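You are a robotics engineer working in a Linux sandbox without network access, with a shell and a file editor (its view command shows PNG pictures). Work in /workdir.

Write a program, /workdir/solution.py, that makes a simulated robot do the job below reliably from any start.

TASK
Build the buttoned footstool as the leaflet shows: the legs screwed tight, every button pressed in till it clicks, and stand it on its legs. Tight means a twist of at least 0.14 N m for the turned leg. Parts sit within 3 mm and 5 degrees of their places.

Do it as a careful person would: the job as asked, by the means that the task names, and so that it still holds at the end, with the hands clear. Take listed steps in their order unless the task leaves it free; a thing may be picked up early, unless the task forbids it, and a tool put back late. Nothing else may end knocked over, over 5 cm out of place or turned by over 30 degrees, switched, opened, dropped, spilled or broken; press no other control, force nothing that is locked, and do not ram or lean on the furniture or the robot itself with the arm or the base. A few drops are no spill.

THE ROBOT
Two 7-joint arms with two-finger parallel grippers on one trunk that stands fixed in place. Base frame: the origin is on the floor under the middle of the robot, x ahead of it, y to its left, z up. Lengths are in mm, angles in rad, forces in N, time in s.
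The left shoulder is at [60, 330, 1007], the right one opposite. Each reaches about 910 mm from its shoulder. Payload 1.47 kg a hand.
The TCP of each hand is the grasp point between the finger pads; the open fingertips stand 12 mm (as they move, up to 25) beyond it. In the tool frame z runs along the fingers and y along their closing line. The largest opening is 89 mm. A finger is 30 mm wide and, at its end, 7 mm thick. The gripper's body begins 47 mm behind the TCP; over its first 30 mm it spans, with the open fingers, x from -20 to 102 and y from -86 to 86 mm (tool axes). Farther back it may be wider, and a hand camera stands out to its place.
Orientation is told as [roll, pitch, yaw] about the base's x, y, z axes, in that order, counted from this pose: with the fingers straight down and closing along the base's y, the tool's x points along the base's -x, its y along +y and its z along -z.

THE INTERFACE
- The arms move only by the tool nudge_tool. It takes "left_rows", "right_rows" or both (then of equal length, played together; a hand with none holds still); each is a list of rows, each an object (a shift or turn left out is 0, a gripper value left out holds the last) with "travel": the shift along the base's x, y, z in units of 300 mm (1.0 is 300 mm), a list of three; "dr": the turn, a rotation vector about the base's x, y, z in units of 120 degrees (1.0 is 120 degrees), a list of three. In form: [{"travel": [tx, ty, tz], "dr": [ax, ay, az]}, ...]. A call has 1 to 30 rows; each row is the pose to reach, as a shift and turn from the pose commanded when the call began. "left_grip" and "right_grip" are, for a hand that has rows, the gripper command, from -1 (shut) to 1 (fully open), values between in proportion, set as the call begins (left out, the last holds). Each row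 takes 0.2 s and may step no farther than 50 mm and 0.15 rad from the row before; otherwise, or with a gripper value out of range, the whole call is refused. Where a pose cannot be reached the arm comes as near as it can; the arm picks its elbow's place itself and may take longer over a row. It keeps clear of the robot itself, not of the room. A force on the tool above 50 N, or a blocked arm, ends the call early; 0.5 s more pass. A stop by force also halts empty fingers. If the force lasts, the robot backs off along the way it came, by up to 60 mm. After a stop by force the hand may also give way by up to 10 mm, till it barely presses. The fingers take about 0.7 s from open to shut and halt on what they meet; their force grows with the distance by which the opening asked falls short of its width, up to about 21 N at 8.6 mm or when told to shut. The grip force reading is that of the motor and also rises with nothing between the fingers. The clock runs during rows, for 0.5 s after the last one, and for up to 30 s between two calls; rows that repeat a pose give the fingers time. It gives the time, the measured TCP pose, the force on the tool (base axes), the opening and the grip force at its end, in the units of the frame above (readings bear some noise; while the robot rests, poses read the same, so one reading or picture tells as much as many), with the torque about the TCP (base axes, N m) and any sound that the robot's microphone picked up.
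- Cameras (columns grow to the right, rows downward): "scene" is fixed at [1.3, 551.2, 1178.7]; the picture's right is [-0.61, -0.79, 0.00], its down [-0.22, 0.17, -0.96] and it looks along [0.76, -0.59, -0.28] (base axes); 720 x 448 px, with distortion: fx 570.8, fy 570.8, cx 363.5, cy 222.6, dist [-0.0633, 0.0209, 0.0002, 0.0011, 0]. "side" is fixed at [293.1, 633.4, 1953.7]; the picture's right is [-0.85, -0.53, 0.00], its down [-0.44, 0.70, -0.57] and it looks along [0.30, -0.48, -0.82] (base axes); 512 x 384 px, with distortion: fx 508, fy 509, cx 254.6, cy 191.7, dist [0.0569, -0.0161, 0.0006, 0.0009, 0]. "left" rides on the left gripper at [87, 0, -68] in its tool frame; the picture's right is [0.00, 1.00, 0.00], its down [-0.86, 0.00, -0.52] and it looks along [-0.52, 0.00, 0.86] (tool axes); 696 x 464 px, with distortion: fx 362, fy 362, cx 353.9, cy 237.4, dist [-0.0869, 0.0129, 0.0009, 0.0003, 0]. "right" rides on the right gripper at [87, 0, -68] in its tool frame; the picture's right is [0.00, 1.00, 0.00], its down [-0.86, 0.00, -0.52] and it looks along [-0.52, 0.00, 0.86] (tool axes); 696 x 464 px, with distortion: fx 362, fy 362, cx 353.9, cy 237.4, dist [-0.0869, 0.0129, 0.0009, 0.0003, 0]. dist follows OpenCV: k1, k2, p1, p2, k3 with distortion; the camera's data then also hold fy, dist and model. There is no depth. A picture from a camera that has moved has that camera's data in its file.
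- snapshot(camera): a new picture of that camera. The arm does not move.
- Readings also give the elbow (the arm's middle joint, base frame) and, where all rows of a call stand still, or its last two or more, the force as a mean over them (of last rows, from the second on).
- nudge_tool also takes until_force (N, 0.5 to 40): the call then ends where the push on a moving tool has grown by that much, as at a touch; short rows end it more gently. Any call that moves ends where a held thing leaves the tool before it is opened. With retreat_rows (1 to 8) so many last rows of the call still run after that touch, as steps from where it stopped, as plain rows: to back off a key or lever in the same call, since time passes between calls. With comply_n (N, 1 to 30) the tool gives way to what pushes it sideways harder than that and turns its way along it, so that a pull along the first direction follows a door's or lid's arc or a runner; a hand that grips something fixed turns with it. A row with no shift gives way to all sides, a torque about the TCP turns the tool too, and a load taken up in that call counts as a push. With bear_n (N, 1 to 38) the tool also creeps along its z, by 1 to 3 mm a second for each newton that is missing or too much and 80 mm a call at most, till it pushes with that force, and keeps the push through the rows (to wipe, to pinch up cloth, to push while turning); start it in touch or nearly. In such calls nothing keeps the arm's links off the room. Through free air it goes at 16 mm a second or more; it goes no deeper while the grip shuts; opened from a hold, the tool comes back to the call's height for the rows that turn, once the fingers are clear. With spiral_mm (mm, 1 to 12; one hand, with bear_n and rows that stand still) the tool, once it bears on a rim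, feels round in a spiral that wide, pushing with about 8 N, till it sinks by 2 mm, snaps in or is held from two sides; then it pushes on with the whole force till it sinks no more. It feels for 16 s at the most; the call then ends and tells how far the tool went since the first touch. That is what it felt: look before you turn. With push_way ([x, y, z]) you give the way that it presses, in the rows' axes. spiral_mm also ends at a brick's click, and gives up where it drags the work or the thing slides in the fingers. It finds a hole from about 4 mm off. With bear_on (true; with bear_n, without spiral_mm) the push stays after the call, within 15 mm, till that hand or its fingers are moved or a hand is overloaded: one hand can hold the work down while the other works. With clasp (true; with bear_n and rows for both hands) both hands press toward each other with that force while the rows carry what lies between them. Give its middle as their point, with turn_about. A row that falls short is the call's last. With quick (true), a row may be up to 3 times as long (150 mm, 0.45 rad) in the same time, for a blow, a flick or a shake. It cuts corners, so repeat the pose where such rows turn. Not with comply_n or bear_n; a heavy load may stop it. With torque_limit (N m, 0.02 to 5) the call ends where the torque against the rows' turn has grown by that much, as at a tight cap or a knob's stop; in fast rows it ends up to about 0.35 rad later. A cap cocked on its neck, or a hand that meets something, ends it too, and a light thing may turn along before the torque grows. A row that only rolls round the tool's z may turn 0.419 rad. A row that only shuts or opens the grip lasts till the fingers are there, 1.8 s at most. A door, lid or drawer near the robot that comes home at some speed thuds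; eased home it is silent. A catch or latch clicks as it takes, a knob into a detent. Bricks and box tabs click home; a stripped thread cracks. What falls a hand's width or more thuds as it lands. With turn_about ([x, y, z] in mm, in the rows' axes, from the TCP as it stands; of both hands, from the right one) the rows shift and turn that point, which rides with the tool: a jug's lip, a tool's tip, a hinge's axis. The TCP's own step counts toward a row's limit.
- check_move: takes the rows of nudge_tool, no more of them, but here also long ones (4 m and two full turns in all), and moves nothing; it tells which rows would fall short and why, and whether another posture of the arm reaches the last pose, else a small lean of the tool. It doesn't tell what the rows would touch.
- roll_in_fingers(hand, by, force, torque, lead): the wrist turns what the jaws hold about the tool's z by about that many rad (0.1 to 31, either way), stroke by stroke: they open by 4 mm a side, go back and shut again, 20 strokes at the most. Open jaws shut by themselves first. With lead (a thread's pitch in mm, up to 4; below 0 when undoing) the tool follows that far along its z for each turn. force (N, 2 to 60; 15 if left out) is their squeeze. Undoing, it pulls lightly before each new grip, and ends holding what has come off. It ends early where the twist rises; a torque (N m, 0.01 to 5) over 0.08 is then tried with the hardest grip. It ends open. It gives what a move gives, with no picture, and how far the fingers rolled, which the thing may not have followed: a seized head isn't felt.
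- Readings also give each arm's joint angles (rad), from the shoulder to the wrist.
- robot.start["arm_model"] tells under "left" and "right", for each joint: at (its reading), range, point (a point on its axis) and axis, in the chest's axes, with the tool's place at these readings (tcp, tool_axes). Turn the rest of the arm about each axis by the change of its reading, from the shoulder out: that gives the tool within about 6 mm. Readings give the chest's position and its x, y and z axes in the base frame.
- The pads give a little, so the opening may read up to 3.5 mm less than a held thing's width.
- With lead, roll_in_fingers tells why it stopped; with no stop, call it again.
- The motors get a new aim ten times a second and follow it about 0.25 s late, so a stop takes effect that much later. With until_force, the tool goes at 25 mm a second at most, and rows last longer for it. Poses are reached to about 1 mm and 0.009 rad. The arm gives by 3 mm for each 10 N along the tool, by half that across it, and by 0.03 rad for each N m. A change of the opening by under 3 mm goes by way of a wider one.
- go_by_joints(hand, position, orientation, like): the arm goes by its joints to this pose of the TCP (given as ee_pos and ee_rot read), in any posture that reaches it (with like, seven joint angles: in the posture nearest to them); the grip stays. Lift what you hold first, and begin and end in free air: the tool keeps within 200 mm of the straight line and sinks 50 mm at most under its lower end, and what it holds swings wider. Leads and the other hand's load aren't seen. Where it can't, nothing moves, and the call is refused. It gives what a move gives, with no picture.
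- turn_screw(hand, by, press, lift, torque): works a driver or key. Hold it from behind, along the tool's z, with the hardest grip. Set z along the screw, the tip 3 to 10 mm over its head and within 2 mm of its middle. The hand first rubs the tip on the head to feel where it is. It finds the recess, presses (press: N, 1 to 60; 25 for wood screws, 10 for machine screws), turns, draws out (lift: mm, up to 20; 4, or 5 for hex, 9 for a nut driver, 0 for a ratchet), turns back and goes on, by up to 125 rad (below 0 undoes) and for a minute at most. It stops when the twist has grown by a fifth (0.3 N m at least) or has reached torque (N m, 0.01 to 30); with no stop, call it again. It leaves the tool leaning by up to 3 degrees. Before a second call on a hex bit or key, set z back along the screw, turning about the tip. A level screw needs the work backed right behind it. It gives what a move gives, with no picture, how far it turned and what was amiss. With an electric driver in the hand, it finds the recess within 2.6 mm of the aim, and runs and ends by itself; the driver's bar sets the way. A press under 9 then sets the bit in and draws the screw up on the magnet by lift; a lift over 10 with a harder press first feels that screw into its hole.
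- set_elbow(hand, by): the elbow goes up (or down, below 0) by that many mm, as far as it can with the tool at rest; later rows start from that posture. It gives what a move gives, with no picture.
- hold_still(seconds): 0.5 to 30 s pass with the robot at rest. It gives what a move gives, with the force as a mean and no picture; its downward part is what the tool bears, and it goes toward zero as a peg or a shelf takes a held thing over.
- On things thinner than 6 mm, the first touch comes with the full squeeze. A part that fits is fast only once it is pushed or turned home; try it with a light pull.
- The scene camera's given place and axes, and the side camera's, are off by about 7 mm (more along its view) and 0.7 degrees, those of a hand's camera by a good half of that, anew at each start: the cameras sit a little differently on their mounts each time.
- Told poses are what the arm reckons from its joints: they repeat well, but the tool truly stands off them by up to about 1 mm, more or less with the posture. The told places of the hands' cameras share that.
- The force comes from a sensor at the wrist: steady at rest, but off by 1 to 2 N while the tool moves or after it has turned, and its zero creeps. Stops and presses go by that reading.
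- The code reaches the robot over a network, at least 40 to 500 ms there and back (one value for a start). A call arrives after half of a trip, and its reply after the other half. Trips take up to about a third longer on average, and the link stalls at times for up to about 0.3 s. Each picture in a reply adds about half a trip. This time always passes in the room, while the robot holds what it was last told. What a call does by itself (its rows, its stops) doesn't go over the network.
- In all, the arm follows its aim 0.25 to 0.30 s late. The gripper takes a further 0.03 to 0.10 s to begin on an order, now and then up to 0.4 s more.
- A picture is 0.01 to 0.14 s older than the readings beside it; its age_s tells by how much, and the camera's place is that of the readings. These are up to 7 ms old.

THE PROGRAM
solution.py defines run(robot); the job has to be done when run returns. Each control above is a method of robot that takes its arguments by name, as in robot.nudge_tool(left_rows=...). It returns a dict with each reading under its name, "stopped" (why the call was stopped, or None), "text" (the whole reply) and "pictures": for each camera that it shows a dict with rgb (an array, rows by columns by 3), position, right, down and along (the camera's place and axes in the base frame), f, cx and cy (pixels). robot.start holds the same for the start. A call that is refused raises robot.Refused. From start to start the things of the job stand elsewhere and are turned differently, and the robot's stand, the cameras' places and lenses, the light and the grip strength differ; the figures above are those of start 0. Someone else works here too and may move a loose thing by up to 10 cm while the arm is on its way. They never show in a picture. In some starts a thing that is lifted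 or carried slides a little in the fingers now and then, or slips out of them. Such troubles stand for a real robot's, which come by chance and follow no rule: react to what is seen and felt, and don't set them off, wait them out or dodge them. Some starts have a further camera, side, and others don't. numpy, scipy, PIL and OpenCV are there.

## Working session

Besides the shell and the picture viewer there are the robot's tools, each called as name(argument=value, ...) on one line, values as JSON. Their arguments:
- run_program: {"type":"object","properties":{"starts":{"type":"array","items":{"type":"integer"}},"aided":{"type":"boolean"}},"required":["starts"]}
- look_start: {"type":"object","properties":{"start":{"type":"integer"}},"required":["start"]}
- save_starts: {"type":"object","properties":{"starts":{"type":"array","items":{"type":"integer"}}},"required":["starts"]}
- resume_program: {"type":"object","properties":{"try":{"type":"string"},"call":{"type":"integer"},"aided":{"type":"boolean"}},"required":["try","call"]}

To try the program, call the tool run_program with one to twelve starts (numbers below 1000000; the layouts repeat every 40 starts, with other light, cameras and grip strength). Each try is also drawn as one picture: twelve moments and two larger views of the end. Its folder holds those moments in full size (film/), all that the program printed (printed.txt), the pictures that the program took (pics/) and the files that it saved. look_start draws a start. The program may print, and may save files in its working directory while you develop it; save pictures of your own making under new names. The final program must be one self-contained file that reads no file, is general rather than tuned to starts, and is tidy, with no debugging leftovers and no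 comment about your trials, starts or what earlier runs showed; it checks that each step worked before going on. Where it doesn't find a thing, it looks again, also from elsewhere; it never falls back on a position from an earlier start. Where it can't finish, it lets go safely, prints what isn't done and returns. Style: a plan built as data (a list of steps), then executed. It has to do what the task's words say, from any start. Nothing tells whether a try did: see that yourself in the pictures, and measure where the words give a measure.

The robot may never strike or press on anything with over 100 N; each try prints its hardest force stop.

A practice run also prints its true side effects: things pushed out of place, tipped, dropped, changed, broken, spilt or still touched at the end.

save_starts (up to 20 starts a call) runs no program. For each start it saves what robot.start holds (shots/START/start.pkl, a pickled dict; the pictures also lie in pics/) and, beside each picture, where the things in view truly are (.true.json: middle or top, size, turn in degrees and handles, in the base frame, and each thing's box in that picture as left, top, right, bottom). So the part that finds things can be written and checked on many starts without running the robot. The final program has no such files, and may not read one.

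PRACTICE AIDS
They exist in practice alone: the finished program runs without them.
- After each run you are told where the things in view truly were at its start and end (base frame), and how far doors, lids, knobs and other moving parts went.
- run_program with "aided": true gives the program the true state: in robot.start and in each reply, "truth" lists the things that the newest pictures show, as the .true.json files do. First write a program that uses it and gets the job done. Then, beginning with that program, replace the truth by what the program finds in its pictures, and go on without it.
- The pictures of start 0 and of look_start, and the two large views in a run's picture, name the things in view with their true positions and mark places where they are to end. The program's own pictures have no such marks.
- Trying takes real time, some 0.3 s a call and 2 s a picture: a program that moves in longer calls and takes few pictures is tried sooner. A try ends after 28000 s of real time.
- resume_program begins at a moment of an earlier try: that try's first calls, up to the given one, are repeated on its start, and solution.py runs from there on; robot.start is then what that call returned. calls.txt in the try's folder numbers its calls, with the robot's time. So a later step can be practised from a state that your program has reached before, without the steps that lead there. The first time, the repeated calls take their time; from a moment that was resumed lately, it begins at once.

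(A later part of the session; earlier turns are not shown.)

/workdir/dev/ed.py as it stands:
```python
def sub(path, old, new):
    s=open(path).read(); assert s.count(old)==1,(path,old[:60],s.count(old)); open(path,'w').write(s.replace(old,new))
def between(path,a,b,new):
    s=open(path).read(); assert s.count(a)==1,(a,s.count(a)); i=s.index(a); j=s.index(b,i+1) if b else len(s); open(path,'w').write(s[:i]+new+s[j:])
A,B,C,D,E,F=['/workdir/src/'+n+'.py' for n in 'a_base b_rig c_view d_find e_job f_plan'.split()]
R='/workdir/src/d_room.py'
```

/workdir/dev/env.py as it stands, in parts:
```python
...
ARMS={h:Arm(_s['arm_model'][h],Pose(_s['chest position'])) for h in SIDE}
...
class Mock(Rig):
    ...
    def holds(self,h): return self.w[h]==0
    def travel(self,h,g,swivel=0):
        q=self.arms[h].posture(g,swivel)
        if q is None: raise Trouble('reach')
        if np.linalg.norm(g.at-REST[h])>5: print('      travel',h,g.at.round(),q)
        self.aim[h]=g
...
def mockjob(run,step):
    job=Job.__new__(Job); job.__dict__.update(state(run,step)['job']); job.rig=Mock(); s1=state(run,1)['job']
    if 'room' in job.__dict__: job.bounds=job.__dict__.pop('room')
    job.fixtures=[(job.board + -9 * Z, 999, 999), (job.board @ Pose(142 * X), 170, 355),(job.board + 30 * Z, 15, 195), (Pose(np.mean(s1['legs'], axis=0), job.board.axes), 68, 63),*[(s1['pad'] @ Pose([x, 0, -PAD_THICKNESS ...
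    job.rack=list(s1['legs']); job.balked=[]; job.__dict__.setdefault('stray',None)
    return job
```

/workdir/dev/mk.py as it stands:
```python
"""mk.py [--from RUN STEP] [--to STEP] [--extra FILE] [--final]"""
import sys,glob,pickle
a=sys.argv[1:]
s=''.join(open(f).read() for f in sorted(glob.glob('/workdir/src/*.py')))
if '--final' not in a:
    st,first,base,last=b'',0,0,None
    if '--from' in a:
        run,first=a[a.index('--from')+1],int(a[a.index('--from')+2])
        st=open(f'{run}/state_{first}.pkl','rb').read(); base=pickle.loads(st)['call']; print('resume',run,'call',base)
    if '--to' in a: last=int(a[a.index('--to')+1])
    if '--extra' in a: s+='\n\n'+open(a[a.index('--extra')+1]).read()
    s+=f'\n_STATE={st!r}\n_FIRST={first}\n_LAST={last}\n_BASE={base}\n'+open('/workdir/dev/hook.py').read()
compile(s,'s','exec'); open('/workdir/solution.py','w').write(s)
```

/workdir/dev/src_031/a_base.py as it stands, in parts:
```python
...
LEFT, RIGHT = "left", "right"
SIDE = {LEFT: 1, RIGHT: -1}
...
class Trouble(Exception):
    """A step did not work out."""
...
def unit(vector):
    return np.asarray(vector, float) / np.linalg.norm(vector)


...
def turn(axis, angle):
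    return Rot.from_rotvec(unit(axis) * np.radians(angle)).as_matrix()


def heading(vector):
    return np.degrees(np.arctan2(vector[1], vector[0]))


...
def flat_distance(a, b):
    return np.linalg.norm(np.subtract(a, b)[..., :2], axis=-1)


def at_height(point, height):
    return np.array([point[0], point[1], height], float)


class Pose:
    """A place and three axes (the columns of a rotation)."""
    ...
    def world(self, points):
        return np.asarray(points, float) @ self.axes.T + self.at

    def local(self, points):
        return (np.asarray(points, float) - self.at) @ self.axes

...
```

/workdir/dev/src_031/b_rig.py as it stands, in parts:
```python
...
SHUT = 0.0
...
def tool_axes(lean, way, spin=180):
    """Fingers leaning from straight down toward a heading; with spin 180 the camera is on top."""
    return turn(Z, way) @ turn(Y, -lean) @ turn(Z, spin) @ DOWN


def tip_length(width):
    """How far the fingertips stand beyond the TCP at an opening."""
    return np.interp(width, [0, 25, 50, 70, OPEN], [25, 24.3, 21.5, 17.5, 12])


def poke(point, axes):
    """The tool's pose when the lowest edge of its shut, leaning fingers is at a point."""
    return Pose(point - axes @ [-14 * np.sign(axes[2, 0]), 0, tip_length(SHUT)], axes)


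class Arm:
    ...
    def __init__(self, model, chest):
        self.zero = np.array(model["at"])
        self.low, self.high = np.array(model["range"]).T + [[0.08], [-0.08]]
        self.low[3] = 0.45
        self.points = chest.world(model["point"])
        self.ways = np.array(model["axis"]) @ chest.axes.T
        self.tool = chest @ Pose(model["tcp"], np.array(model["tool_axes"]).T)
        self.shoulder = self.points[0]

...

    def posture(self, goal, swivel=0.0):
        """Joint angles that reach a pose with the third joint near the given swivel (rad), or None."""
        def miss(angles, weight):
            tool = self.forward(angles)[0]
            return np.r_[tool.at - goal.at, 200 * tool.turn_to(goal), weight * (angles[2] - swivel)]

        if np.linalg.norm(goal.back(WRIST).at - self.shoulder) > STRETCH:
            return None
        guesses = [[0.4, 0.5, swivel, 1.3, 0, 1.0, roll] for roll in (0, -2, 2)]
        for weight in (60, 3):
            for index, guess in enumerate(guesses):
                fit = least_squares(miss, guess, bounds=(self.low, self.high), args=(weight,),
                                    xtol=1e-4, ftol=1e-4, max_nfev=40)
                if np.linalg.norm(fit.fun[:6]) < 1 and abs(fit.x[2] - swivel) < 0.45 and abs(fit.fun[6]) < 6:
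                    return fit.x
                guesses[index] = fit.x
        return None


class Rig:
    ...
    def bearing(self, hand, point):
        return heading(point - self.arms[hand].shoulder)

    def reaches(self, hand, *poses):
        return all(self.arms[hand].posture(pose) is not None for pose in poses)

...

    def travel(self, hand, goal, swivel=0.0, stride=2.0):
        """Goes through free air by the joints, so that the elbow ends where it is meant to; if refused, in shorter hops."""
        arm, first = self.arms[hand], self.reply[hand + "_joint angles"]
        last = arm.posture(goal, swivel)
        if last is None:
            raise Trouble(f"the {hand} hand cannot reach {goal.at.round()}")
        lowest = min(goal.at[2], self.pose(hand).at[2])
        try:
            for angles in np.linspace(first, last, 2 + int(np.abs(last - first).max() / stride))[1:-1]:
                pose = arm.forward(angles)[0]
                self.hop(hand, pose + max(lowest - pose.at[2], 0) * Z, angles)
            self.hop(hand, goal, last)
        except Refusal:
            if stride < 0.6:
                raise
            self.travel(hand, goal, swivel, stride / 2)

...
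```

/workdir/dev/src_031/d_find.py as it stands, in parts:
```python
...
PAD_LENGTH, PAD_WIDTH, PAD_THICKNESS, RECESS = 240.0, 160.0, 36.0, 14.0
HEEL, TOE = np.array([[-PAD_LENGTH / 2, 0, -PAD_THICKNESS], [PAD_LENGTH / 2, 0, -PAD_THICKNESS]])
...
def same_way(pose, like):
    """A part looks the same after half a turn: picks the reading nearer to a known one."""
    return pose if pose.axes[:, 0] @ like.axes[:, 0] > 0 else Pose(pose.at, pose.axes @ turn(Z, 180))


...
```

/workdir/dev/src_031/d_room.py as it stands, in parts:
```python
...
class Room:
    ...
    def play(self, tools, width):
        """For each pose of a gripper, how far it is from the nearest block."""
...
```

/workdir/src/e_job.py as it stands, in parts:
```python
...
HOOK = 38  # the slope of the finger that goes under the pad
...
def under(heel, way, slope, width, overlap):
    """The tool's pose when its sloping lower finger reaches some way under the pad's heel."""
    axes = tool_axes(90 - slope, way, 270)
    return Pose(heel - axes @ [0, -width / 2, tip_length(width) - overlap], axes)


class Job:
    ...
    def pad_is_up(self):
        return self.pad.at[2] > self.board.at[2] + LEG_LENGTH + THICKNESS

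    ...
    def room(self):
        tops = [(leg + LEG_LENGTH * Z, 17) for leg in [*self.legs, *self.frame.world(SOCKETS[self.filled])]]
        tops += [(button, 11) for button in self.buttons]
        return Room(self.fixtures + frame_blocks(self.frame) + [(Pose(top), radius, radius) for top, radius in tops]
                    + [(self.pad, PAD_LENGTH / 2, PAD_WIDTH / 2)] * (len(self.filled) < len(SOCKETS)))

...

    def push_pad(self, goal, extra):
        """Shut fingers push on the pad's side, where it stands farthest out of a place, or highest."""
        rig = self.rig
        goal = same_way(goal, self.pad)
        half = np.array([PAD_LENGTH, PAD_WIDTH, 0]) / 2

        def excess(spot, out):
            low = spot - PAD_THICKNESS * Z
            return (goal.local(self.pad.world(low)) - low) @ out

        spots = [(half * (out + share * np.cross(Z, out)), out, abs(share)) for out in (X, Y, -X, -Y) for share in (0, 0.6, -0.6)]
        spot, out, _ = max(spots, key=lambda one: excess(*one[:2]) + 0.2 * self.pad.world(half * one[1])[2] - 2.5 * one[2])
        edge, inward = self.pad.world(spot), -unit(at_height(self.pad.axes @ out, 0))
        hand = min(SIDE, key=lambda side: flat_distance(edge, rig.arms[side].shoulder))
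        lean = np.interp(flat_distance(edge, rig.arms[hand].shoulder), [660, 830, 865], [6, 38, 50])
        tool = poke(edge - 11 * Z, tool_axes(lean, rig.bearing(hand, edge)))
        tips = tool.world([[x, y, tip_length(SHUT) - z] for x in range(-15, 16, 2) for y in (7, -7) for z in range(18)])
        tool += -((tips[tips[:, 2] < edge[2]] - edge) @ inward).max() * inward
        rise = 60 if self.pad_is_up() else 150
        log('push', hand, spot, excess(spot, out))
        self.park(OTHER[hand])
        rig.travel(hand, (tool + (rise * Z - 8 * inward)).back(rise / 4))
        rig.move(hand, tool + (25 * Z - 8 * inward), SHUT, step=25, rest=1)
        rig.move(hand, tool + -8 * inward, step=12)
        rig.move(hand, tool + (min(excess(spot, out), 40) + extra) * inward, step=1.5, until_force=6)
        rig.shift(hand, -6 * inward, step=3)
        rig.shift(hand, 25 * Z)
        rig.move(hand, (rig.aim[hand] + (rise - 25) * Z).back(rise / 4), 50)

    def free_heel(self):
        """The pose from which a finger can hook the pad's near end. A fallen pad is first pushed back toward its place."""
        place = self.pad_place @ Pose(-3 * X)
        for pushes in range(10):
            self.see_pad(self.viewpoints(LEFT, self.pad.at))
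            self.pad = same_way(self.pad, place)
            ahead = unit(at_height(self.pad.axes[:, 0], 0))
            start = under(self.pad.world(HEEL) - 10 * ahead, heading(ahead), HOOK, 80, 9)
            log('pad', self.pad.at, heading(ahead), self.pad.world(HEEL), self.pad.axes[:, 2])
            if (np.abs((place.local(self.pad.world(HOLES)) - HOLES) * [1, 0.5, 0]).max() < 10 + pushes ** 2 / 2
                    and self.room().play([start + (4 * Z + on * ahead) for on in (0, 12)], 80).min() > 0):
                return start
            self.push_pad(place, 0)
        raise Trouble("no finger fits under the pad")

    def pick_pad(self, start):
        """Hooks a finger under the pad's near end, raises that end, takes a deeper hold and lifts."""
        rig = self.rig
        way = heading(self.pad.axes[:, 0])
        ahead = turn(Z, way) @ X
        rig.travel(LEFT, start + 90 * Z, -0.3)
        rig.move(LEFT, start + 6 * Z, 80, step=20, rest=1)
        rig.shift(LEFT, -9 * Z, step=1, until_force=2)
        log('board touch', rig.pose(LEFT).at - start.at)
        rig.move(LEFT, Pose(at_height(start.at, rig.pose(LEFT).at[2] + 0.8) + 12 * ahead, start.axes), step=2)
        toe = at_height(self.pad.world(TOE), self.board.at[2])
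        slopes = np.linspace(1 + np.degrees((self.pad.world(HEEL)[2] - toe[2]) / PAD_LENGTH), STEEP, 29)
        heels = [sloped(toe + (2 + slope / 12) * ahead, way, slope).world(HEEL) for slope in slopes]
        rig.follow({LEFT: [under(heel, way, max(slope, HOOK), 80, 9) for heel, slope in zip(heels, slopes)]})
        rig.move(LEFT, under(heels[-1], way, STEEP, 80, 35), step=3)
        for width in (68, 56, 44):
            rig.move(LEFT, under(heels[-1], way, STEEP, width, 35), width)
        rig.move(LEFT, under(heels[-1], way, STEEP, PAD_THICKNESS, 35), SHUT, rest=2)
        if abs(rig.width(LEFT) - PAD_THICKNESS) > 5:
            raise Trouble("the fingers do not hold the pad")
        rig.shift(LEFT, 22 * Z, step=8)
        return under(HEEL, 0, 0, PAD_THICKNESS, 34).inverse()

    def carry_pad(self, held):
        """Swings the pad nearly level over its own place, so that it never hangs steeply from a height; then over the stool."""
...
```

```bash
cd /workdir && f(){ sed -E 's/ T \[[^]]*\]//; s/ F \[[^]]*\]//' | cut -c1-150; }; for s in 42 47; do echo == $s; grep -v TRUE runs/035_start$s/log.txt | grep -B9 "RAISE up" | grep -E "nudge|go_by|RAISE" | f ; done; echo; for r in runs/035_start{40,43,51,52}; do grep -v TRUE $r/log.txt | grep -B2 "RAISE up" | grep nudge | f; done
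```

```text
== 42
32 go_by L t 58.4 [617.9, 242.6, 905.7] w 88.8 g 0.1 q [0.6, 0.3, -0.3, 2.5, 0.5, -0.5, 1.4] ey 272
33 nudge L t 60.3 [617.7, 242.7, 821.4] w 79.7 g 0.1 q [0.5, 0.5, -0.2, 2.4, 0.3, -0.7, 1.6] ey 253
34 nudge L t 62.8 [618.0, 243.2, 815.5] w 79.7 g 0.0 q [0.5, 0.5, -0.2, 2.4, 0.3, -0.7, 1.6] ey 252
35 nudge L t 64.9 [630.2, 242.9, 816.7] w 79.7 g 0.2 q [0.5, 0.6, -0.2, 2.4, 0.3, -0.7, 1.6] ey 252
36 nudge L t 71.5 [734.5, 245.3, 986.2] w 79.7 g 0.3 q [0.9, 0.5, -0.8, 1.8, 0.5, 0.4, 1.4] ey 231
   # RAISE up tilt 51 yaw 1.0 toe adv 11.5 z 769 overlap 6.8 gap 0.7 from [-0. -0. -0.]
90 go_by L t 159.2 [618.3, 251.4, 905.9] w 50.5 g 0.0 q [0.5, 0.2, -0.3, 2.5, 0.2, -0.5, 1.5] ey 289
91 nudge L t 161.2 [618.2, 251.5, 822.0] w 80.5 g 0.1 q [0.4, 0.5, -0.2, 2.5, 0.1, -0.7, 1.7] ey 270
92 nudge L t 163.6 [618.0, 251.4, 815.6] w 80.5 g 0.0 q [0.4, 0.5, -0.2, 2.5, 0.1, -0.7, 1.7] ey 269
93 nudge L t 165.8 [630.5, 251.0, 816.4] w 80.5 g 0.3 q [0.4, 0.6, -0.2, 2.4, 0.1, -0.7, 1.7] ey 270
94 nudge L t 172.3 [734.6, 246.0, 985.9] w 80.5 g 0.0 q [0.5, 0.4, -0.4, 1.9, 0.2, 0.3, 1.5] ey 278
   # RAISE up tilt 0 yaw -1.0 toe adv 23.2 z 781 overlap -84.1 gap -166.9 from [-0.  1.  0.]
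151 go_by L t 269.1 [621.6, 221.7, 905.9] w 50.5 g 0.0 q [0.7, 0.3, -0.3, 2.4, 0.9, -0.5, 1.2] ey 250
152 nudge L t 271.0 [622.9, 221.2, 822.4] w 80.5 g 0.0 q [0.5, 0.6, -0.1, 2.4, 0.6, -0.7, 1.5] ey 236
153 nudge L t 273.4 [622.5, 221.2, 816.0] w 80.5 g 0.1 q [0.5, 0.6, -0.1, 2.4, 0.6, -0.7, 1.5] ey 235
154 nudge L t 275.6 [634.0, 223.6, 816.7] w 80.5 g 0.3 q [0.5, 0.6, -0.1, 2.3, 0.6, -0.7, 1.5] ey 236
155 nudge L t 282.2 [738.9, 233.9, 986.0] w 80.5 g 0.4 q [1.1, 0.7, -1.2, 1.7, 0.9, 0.5, 1.3] ey 164
   # RAISE up tilt 52 yaw 1.0 toe adv 5.6 z 770 overlap 11.5 gap 0.8 from [  3. -12.  -0.]
== 47
32 go_by L t 62.5 [644.1, 280.6, 905.8] w 88.7 g 0.1 q [0.4, 0.3, -0.3, 2.4, 0.0, -0.5, 1.6] ey 297
33 nudge L t 64.6 [643.9, 280.7, 821.8] w 79.9 g 0.1 q [0.3, 0.5, -0.2, 2.4, 0.0, -0.7, 1.7] ey 285
34 nudge L t 67.0 [643.9, 281.0, 816.9] w 79.9 g 0.1 q [0.3, 0.6, -0.2, 2.4, 0.0, -0.7, 1.7] ey 284
35 nudge L t 69.0 [656.3, 280.6, 817.3] w 79.9 g 0.1 q [0.3, 0.6, -0.2, 2.3, 0.0, -0.7, 1.7] ey 285
36 nudge L t 75.7 [759.4, 277.4, 987.8] w 79.9 g 0.6 q [0.2, 0.4, -0.2, 1.8, 0.1, 0.3, 1.6] ey 303
   # RAISE up tilt 51 yaw -2.0 toe adv 9.0 z 770 overlap 7.3 gap -0.9 from [-0.  0.  0.]
99 go_by L t 190.2 [706.5, 272.2, 979.1] w 50.0 g 0.1 q [0.2, 0.2, -0.1, 2.0, 1.3, 0.3, -0.5] ey 310
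100 go_by L t 192.7 [645.6, 295.1, 905.6] w 50.0 g 0.1 q [0.5, 0.3, -0.4, 2.1, 2.6, 0.1, -0.9] ey 289
101 nudge L t 194.8 [646.0, 295.1, 821.7] w 79.9 g 0.0 q [0.5, 0.4, -0.4, 2.1, 2.8, 0.3, -1.1] ey 268
102 nudge L t 197.3 [646.1, 295.0, 816.4] w 79.9 g 0.1 q [0.5, 0.5, -0.4, 2.1, 2.8, 0.3, -1.1] ey 266
103 nudge L t 199.4 [657.6, 294.0, 816.7] w 80.5 g 0.1 q [0.5, 0.5, -0.4, 2.0, 2.8, 0.3, -1.1] ey 264
104 nudge L t 206.2 [761.7, 283.1, 986.7] w 80.5 g 0.4 q [-0.1, 1.1, 1.1, 0.5, 2.1, -1.1, -1.4] ey 316
   # RAISE up tilt 53 yaw -1.0 toe adv 3.3 z 769 overlap 10.7 gap 3.2 from [1. 6. 0.]
138 go_by L t 271.1 [643.4, 280.3, 906.0] w 88.7 g 0.1 q [0.3, 0.3, -0.2, 2.4, 0.1, -0.5, 1.6] ey 298
139 nudge L t 273.1 [643.2, 280.5, 822.5] w 79.9 g 0.1 q [0.3, 0.5, -0.2, 2.4, 0.0, -0.7, 1.7] ey 282
140 nudge L t 275.5 [643.1, 280.3, 816.9] w 79.9 g 0.1 q [0.3, 0.6, -0.2, 2.4, 0.0, -0.7, 1.7] ey 282
141 nudge L t 277.8 [655.1, 280.1, 817.4] w 79.9 g 0.1 q [0.3, 0.6, -0.2, 2.3, 0.0, -0.7, 1.7] ey 282
142 nudge L t 284.6 [759.4, 276.4, 988.3] w 79.9 g 0.1 q [0.2, 0.4, -0.1, 1.8, 0.0, 0.3, 1.6] ey 309
   # RAISE up tilt 51 yaw -2.0 toe adv 9.5 z 770 overlap 7.3 gap -1.3 from [-1. -0.  0.]

36 nudge L t 73.0 [760.1, 284.2, 987.3] w 80.0 g 0.4 q [0.2, 0.4, -0.2, 1.8, 0.1, 0.3, 1.6] ey 300
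123 nudge L t 230.9 [763.1, 280.3, 986.6] w 80.0 g 0.5 q [0.5, 0.5, -0.5, 1.7, 0.7, 0.5, 0.9] ey 267
202 nudge L t 380.2 [755.6, 279.7, 987.2] w 80.3 g 0.3 q [0.4, 0.4, -0.3, 1.8, 0.2, 0.3, 1.5] ey 287
36 nudge L t 68.3 [752.7, 242.0, 986.3] w 79.9 g 0.4 q [0.7, 0.5, -0.6, 1.8, 0.4, 0.4, 1.5] ey 246
94 nudge L t 167.6 [753.6, 243.9, 986.7] w 80.4 g 0.2 q [0.6, 0.4, -0.5, 1.8, 0.3, 0.3, 1.5] ey 261
160 nudge L t 277.9 [753.9, 250.1, 986.1] w 80.4 g 0.0 q [0.5, 0.4, -0.4, 1.8, 0.2, 0.3, 1.5] ey 271
38 nudge L t 82.6 [758.3, 270.8, 986.8] w 79.7 g 0.1 q [0.2, 0.4, -0.1, 1.8, 0.0, 0.3, 1.6] ey 305
106 nudge L t 203.8 [752.5, 263.8, 987.0] w 80.3 g 0.4 q [0.5, 0.4, -0.5, 1.8, 0.6, 0.4, 1.1] ey 272
181 nudge L t 337.5 [755.8, 270.4, 987.0] w 80.3 g 0.3 q [0.3, 0.4, -0.2, 1.8, 0.1, 0.3, 1.6] ey 299
36 nudge L t 71.8 [752.8, 293.5, 987.7] w 79.9 g 0.3 q [0.1, 0.4, -0.0, 1.8, -0.0, 0.3, 1.6] ey 320
123 nudge L t 219.5 [750.5, 264.7, 986.8] w 80.5 g 0.1 q [0.3, 0.4, -0.2, 1.8, 0.1, 0.3, 1.6] ey 296
225 nudge L t 397.1 [731.6, 278.8, 987.1] w 79.7 g 0.0 q [0.5, 0.3, -0.4, 1.9, 0.5, 0.4, 1.0] ey 286
```

```bash
cd /workdir && python3 - <<'E'
exec(open('dev/ed.py').read())
between(E,'    def push_pad(self, goal, extra):','        rise = 60 if self.pad_is_up()','''    def pusher(self, spot, out):
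        """The hand, its pose and the way with which shut fingers meet a spot of the pad's side."""
        rig = self.rig
        edge, inward = self.pad.world(spot), -unit(at_height(self.pad.axes @ out, 0))
        hand = min(SIDE, key=lambda side: flat_distance(edge, rig.arms[side].shoulder))
        lean = np.interp(flat_distance(edge, rig.arms[hand].shoulder), [660, 830, 865], [6, 38, 50])
        tool = poke(edge - 11 * Z, tool_axes(lean, rig.bearing(hand, edge)))
        tips = tool.world([[x, y, tip_length(SHUT) - z] for x in range(-15, 16, 2) for y in (7, -7) for z in range(18)])
        return hand, tool + -((tips[tips[:, 2] < edge[2]] - edge) @ inward).max() * inward, inward

    def push_pad(self, goal, extra):
        """Pushes the pad toward a place, where it stands farthest out of it, or highest, and the hand has room."""
        rig = self.rig
        goal = same_way(goal, self.pad)
        half = np.array([PAD_LENGTH, PAD_WIDTH, 0]) / 2

        def excess(spot, out):
            low = spot - PAD_THICKNESS * Z
            return (goal.local(self.pad.world(low)) - low) @ out

        spots = [(half * (out + share * np.cross(Z, out)), out, abs(share)) for out in (X, Y, -X, -Y) for share in (0, 0.6, -0.6)]
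        for spot, out, _ in sorted(spots, key=lambda one: 2.5 * one[2] - excess(*one[:2]) - 0.2 * self.pad.world(half * one[1])[2]):
            hand, tool, inward = self.pusher(spot, out)
            if self.room().play([tool + -8 * inward], SHUT)[0] > 0 and rig.reaches(hand, tool):
                break
        else:
            raise Trouble("there is no room to push the pad")
''')
sub(E,'* [1, 0.5, 0]).max() < 10 + pushes ** 2 / 2','* [1, 0.35, 0]).max() < 13 + pushes ** 2 / 2')
sub(B,'''        guesses = [[0.4, 0.5, swivel, 1.3, 0, 1.0, roll] for roll in (0, -2, 2)]''','''        bend = np.interp(goal.axes[2, 2], [-0.85, -0.7], [1.0, -0.5])
        guesses = [[0.4, 0.5, swivel, 1.3, 0, 1.0, roll] for roll in (0, -2, 2)]''')
sub(B,'''        bend = np.interp(goal.axes[2, 2], [-0.85, -0.7], [1.0, -0.5])
''','')
E
grep -h -E "go_by|nudge" runs/027_*/log.txt runs/024_*/log.txt | python3 -c "
import sys,re,numpy as np
q={'L':[], 'R':[]}
for l in sys.stdin:
    m=re.search(r'^\d+ (go_by) ([LR]) .* q (\[[^]]*\])',l)
    if m: q[m[2]].append(eval(m[3]))
for h in q:
    a=np.array(q[h]); print(h,len(a)); print(np.percentile(a[:,4],[0,0.1,1,5,95,99,99.9,100])); print(np.unique(a[np.abs(a[:,4])>1.6][:,[4,5]],axis=0).tolist())
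"
```

```text
L 1003
[-0.5    -0.3998 -0.2    -0.1     0.5     1.49    1.6     1.6   ]
[]
R 923
[-1.1    -1.0078 -0.578  -0.3     0.79    1.7     1.8     1.8   ]
[[1.7, 1.5], [1.7, 1.6], [1.8, 1.5]]
```

```bash
cd /workdir && python3 - <<'E'
exec(open('dev/ed.py').read())
sub(B,'''        self.low[3] = 0.45
''','''        self.low[3:5], self.high[4] = (0.45, -2.0), 2.0
''')
sub(B,'''        guesses = [[0.4, 0.5, swivel, 1.3, 0, 1.0, roll] for roll in (0, -2, 2)]''','''        outward = goal.axes[:, 2] @ unit(at_height(goal.at - self.shoulder, 0))
        guesses = [[0.4, 0.5, swivel, *((2.2, 0, -0.5) if outward > 0.7 else (1.3, 0, 1.0)), roll] for roll in (0, -2, 2)]''')
E
cat > dev/t25.py <<'E'
exec(open('/workdir/dev/env.py').read())
rng=np.random.default_rng(0); out=[]
for i in range(150):
    heel=np.array([rng.uniform(585,660),rng.uniform(190,340),781]); way=rng.uniform(-15,12)
    q=ARMS[LEFT].posture(under(heel,way,HOOK,80,9)+90*Z,-0.3)
    if q is None: print(heel,way,None); continue
    out.append(np.r_[heel[:2],way,q[[2,4,5]]])
out=np.array(out); print(out[np.argsort(np.abs(out[:,4]))[-6:]]); print(out[:,5].max())
for run in ('027_start44','027_start46','027_start58','029_start42','027_start52'):
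    job=mockjob(run,1); job.pad=job.pad_place=same_way(job.pad,Pose(Z)); job.filled=[0,1,2,3]; print(run)
    job.frame=Pose(job.frame.at+[-29,-35,50],job.frame.axes@turn(X,180))
    job.rig.width=lambda h:36
    a=job.pad.axes[:,0]; job.carry_pad(job.pick_pad(under(job.pad.world(HEEL)-10*a,heading(a),HOOK,80,9)))
E
python3 dev/t25.py
```

```text
[[631.15 247.55  11.92  -0.3    1.11  -0.45]
 [590.52 200.55   8.46  -0.3    1.15  -0.51]
 [614.76 220.33  10.32  -0.3    1.16  -0.47]
 [655.79 209.02   8.35  -0.3    1.22  -0.4 ]
 [628.5  218.67  11.34  -0.3    1.26  -0.46]
 [624.26 203.34  11.51  -0.3    1.36  -0.47]]
-0.38570268739847735
027_start44
      travel left [637. 290. 905.] [ 0.39  0.27 -0.3   2.46  0.06 -0.48  1.64]
board touch [ 0.  0. -3.]Traceback (most recent call last):
  File "/workdir/dev/t25.py", line 13, in <module>
    a=job.pad.axes[:,0]; job.carry_pad(job.pick_pad(under(job.pad.world(HEEL)-10*a,heading(a),HOOK,80,9)))
                         ~~~~~~~~~~~~~^^^^^^^^^^^^^^^^^^^^^^^^^^^^^^^^^^^^^^^^^^^^^^^^^^^^^^^^^^^^^^^^^^^^
  File "/workdir/src/e_job.py", line 634, in carry_pad
    rig.travel(LEFT, pose @ held.inverse(), -0.3, stride=1)
    ~~~~~~~~~~^^^^^^^^^^^^^^^^^^^^^^^^^^^^^^^^^^^^^^^^^^^^^
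TypeError: Mock.travel() got an unexpected keyword argument 'stride'
```

```bash
cd /workdir && sed -i 's/def travel(self,h,g,swivel=0):/def travel(self,h,g,swivel=0,stride=2):/' dev/env.py && python3 dev/t25.py | grep -E "^0|travel"
```

```text
027_start44
      travel left [637. 290. 905.] [ 0.39  0.27 -0.3   2.46  0.06 -0.48  1.64]
      travel left [736. 296. 990.] [ 0.33  0.33 -0.3   1.84  0.47  0.35  1.08]
      travel left [725. 303. 995.] [ 0.34  0.28 -0.3   1.92  1.12  0.28  0.34]
      travel left [ 713.  313. 1008.] [ 0.31  0.22 -0.3   1.96  1.85  0.32 -0.39]
      travel left [ 706.  316. 1018.] [-0.01  0.48 -0.3   2.05 -0.87 -0.95  2.16]
027_start46
      travel left [635. 246. 904.] [ 0.52  0.29 -0.3   2.44  0.24 -0.47  1.55]
      travel left [734. 250. 991.] [ 0.4   0.33 -0.3   1.84  0.39  0.34  1.2 ]
      travel left [723. 257. 996.] [ 0.43  0.28 -0.3   1.92  1.08  0.22  0.44]
      travel left [ 711.  267. 1008.] [ 0.1   0.36 -0.3   1.96 -1.19 -0.54  2.54]
      travel left [ 704.  271. 1018.] [ 0.1   0.44 -0.3   2.11 -0.75 -0.91  2.08]
027_start58
      travel left [654. 246. 906.] [ 0.53  0.33 -0.3   2.36  0.31 -0.43  1.51]
      travel left [753. 252. 991.] [ 0.38  0.39 -0.3   1.76  0.38  0.36  1.22]
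      travel left [742. 259. 997.] [ 0.41  0.34 -0.3   1.85  1.05  0.24  0.48]
      travel left [ 729.  269. 1009.] [ 0.4   0.29 -0.3   1.88  1.89  0.25 -0.36]
      travel left [ 723.  272. 1019.] [ 0.09  0.49 -0.3   2.03 -0.77 -0.89  2.13]
029_start42
      travel left [618. 243. 906.] [ 0.61  0.26 -0.3   2.47  0.47 -0.49  1.42]
      travel left [718. 250. 990.] [ 0.41  0.28 -0.3   1.92  0.33  0.3   1.26]
      travel left [706. 257. 995.] [ 0.45  0.23 -0.3   1.99  1.09  0.19  0.43]
      travel left [ 694.  266. 1007.] [ 0.11  0.31 -0.3   2.06 -1.12 -0.55  2.45]
      travel left [ 687.  270. 1017.] [ 0.11  0.4  -0.3   2.19 -0.73 -0.93  2.04]
027_start52
      travel left [636. 297. 906.] [ 0.35  0.26 -0.3   2.46 -0.05 -0.48  1.69]
      travel left [736. 301. 991.] [ 0.32  0.33 -0.3   1.84  0.5   0.37  1.03]
      travel left [724. 308. 996.] [ 0.32  0.28 -0.3   1.91  1.13  0.3   0.32]
      travel left [ 712.  319. 1008.] [ 0.3   0.22 -0.3   1.96  1.83  0.33 -0.38]
      travel left [ 706.  322. 1018.] [-0.03  0.48 -0.3   2.04 -0.89 -0.96  2.17]
```

```bash
cd /workdir && python3 - <<'E'
exec(open('dev/ed.py').read())
sub(B,'''        self.low[3:5], self.high[4] = (0.45, -2.0), 2.0
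''','''        self.low[3] = 0.45
''')
sub(B,'''        outward = goal.axes[:, 2] @ unit(at_height(goal.at - self.shoulder, 0))
        guesses = [[0.4, 0.5, swivel, *((2.2, 0, -0.5) if outward > 0.7 else (1.3, 0, 1.0)), roll] for roll in (0, -2, 2)]''',
'''        guesses = [[0.4, 0.5, swivel, *((2.3, 0, -0.5) if cocked else (1.3, 0, 1.0)), roll] for roll in (0, -2, 2)]''')
sub(B,'''    def posture(self, goal, swivel=0.0):
        """Joint angles that reach a pose with the third joint near the given swivel (rad), or None."""''','''    def posture(self, goal, swivel=0.0, cocked=False):
        """Joint angles for a pose, or None: the third joint near a swivel (rad), the wrist bent down unless cocked."""''')
sub(B,'def travel(self, hand, goal, swivel=0.0, stride=2.0):','def travel(self, hand, goal, swivel=0.0, stride=2.0, cocked=False):')
sub(B,'last = arm.posture(goal, swivel)','last = arm.posture(goal, swivel, cocked)')
sub(B,'self.travel(hand, goal, swivel, stride / 2)','self.travel(hand, goal, swivel, stride / 2, cocked)')
sub(E,'rig.travel(LEFT, start + 90 * Z, -0.3)','rig.travel(LEFT, start + 90 * Z, -0.3, cocked=True)')
E
sed -i 's/def travel(self,h,g,swivel=0,stride=2):/def travel(self,h,g,swivel=0,stride=2,cocked=False):/; s/q=self.arms\[h\].posture(g,swivel)$/q=self.arms[h].posture(g,swivel,cocked)/' dev/env.py; sed -i 's/+90\*Z,-0.3)/+90*Z,-0.3,True)/' dev/t25.py; python3 dev/t25.py | grep -E "^0|travel|\[\[|^ \[|^-|None" | head -24; python3 dev/mk.py --from runs/027_start44 12 --to 15
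```

```text
[[631.15 247.55  11.92  -0.3    1.11  -0.45]
 [590.52 200.55   8.46  -0.3    1.15  -0.51]
 [614.76 220.33  10.32  -0.3    1.16  -0.47]
 [655.79 209.02   8.35  -0.3    1.22  -0.4 ]
 [628.5  218.67  11.34  -0.3    1.26  -0.46]
 [624.26 203.34  11.51  -0.3    1.36  -0.47]]
-0.3857026873672931
027_start44
      travel left [637. 290. 905.] [ 0.39  0.27 -0.3   2.46  0.06 -0.48  1.64]
      travel left [736. 296. 990.] [ 0.33  0.33 -0.3   1.84  0.47  0.35  1.08]
      travel left [725. 303. 995.] [ 0.34  0.28 -0.3   1.92  1.12  0.28  0.34]
      travel left [ 713.  313. 1008.] [ 0.31  0.22 -0.3   1.96  1.85  0.32 -0.39]
      travel left [ 706.  316. 1018.] [ 0.22  0.18 -0.3   2.07  2.27  0.62 -0.86]
027_start46
      travel left [635. 246. 904.] [ 0.52  0.29 -0.3   2.44  0.24 -0.47  1.55]
      travel left [734. 250. 991.] [ 0.4   0.33 -0.3   1.84  0.39  0.34  1.2 ]
      travel left [723. 257. 996.] [ 0.43  0.28 -0.3   1.92  1.08  0.22  0.44]
      travel left [ 711.  267. 1008.] [ 0.41  0.23 -0.3   1.94  1.93  0.24 -0.42]
      travel left [ 704.  271. 1018.] [ 0.32  0.18 -0.3   2.06  2.39  0.55 -0.94]
027_start58
      travel left [654. 246. 906.] [ 0.53  0.33 -0.3   2.36  0.31 -0.43  1.51]
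      travel left [753. 252. 991.] [ 0.38  0.39 -0.3   1.76  0.38  0.36  1.22]
      travel left [742. 259. 997.] [ 0.41  0.34 -0.3   1.85  1.05  0.24  0.48]
      travel left [ 729.  269. 1009.] [ 0.4   0.29 -0.3   1.88  1.89  0.25 -0.36]
resume runs/027_start44 call 289
```

```bash
cd /workdir; cp -r src dev/src_036; python3 dev/mk.py
```

```text
(no output)
```

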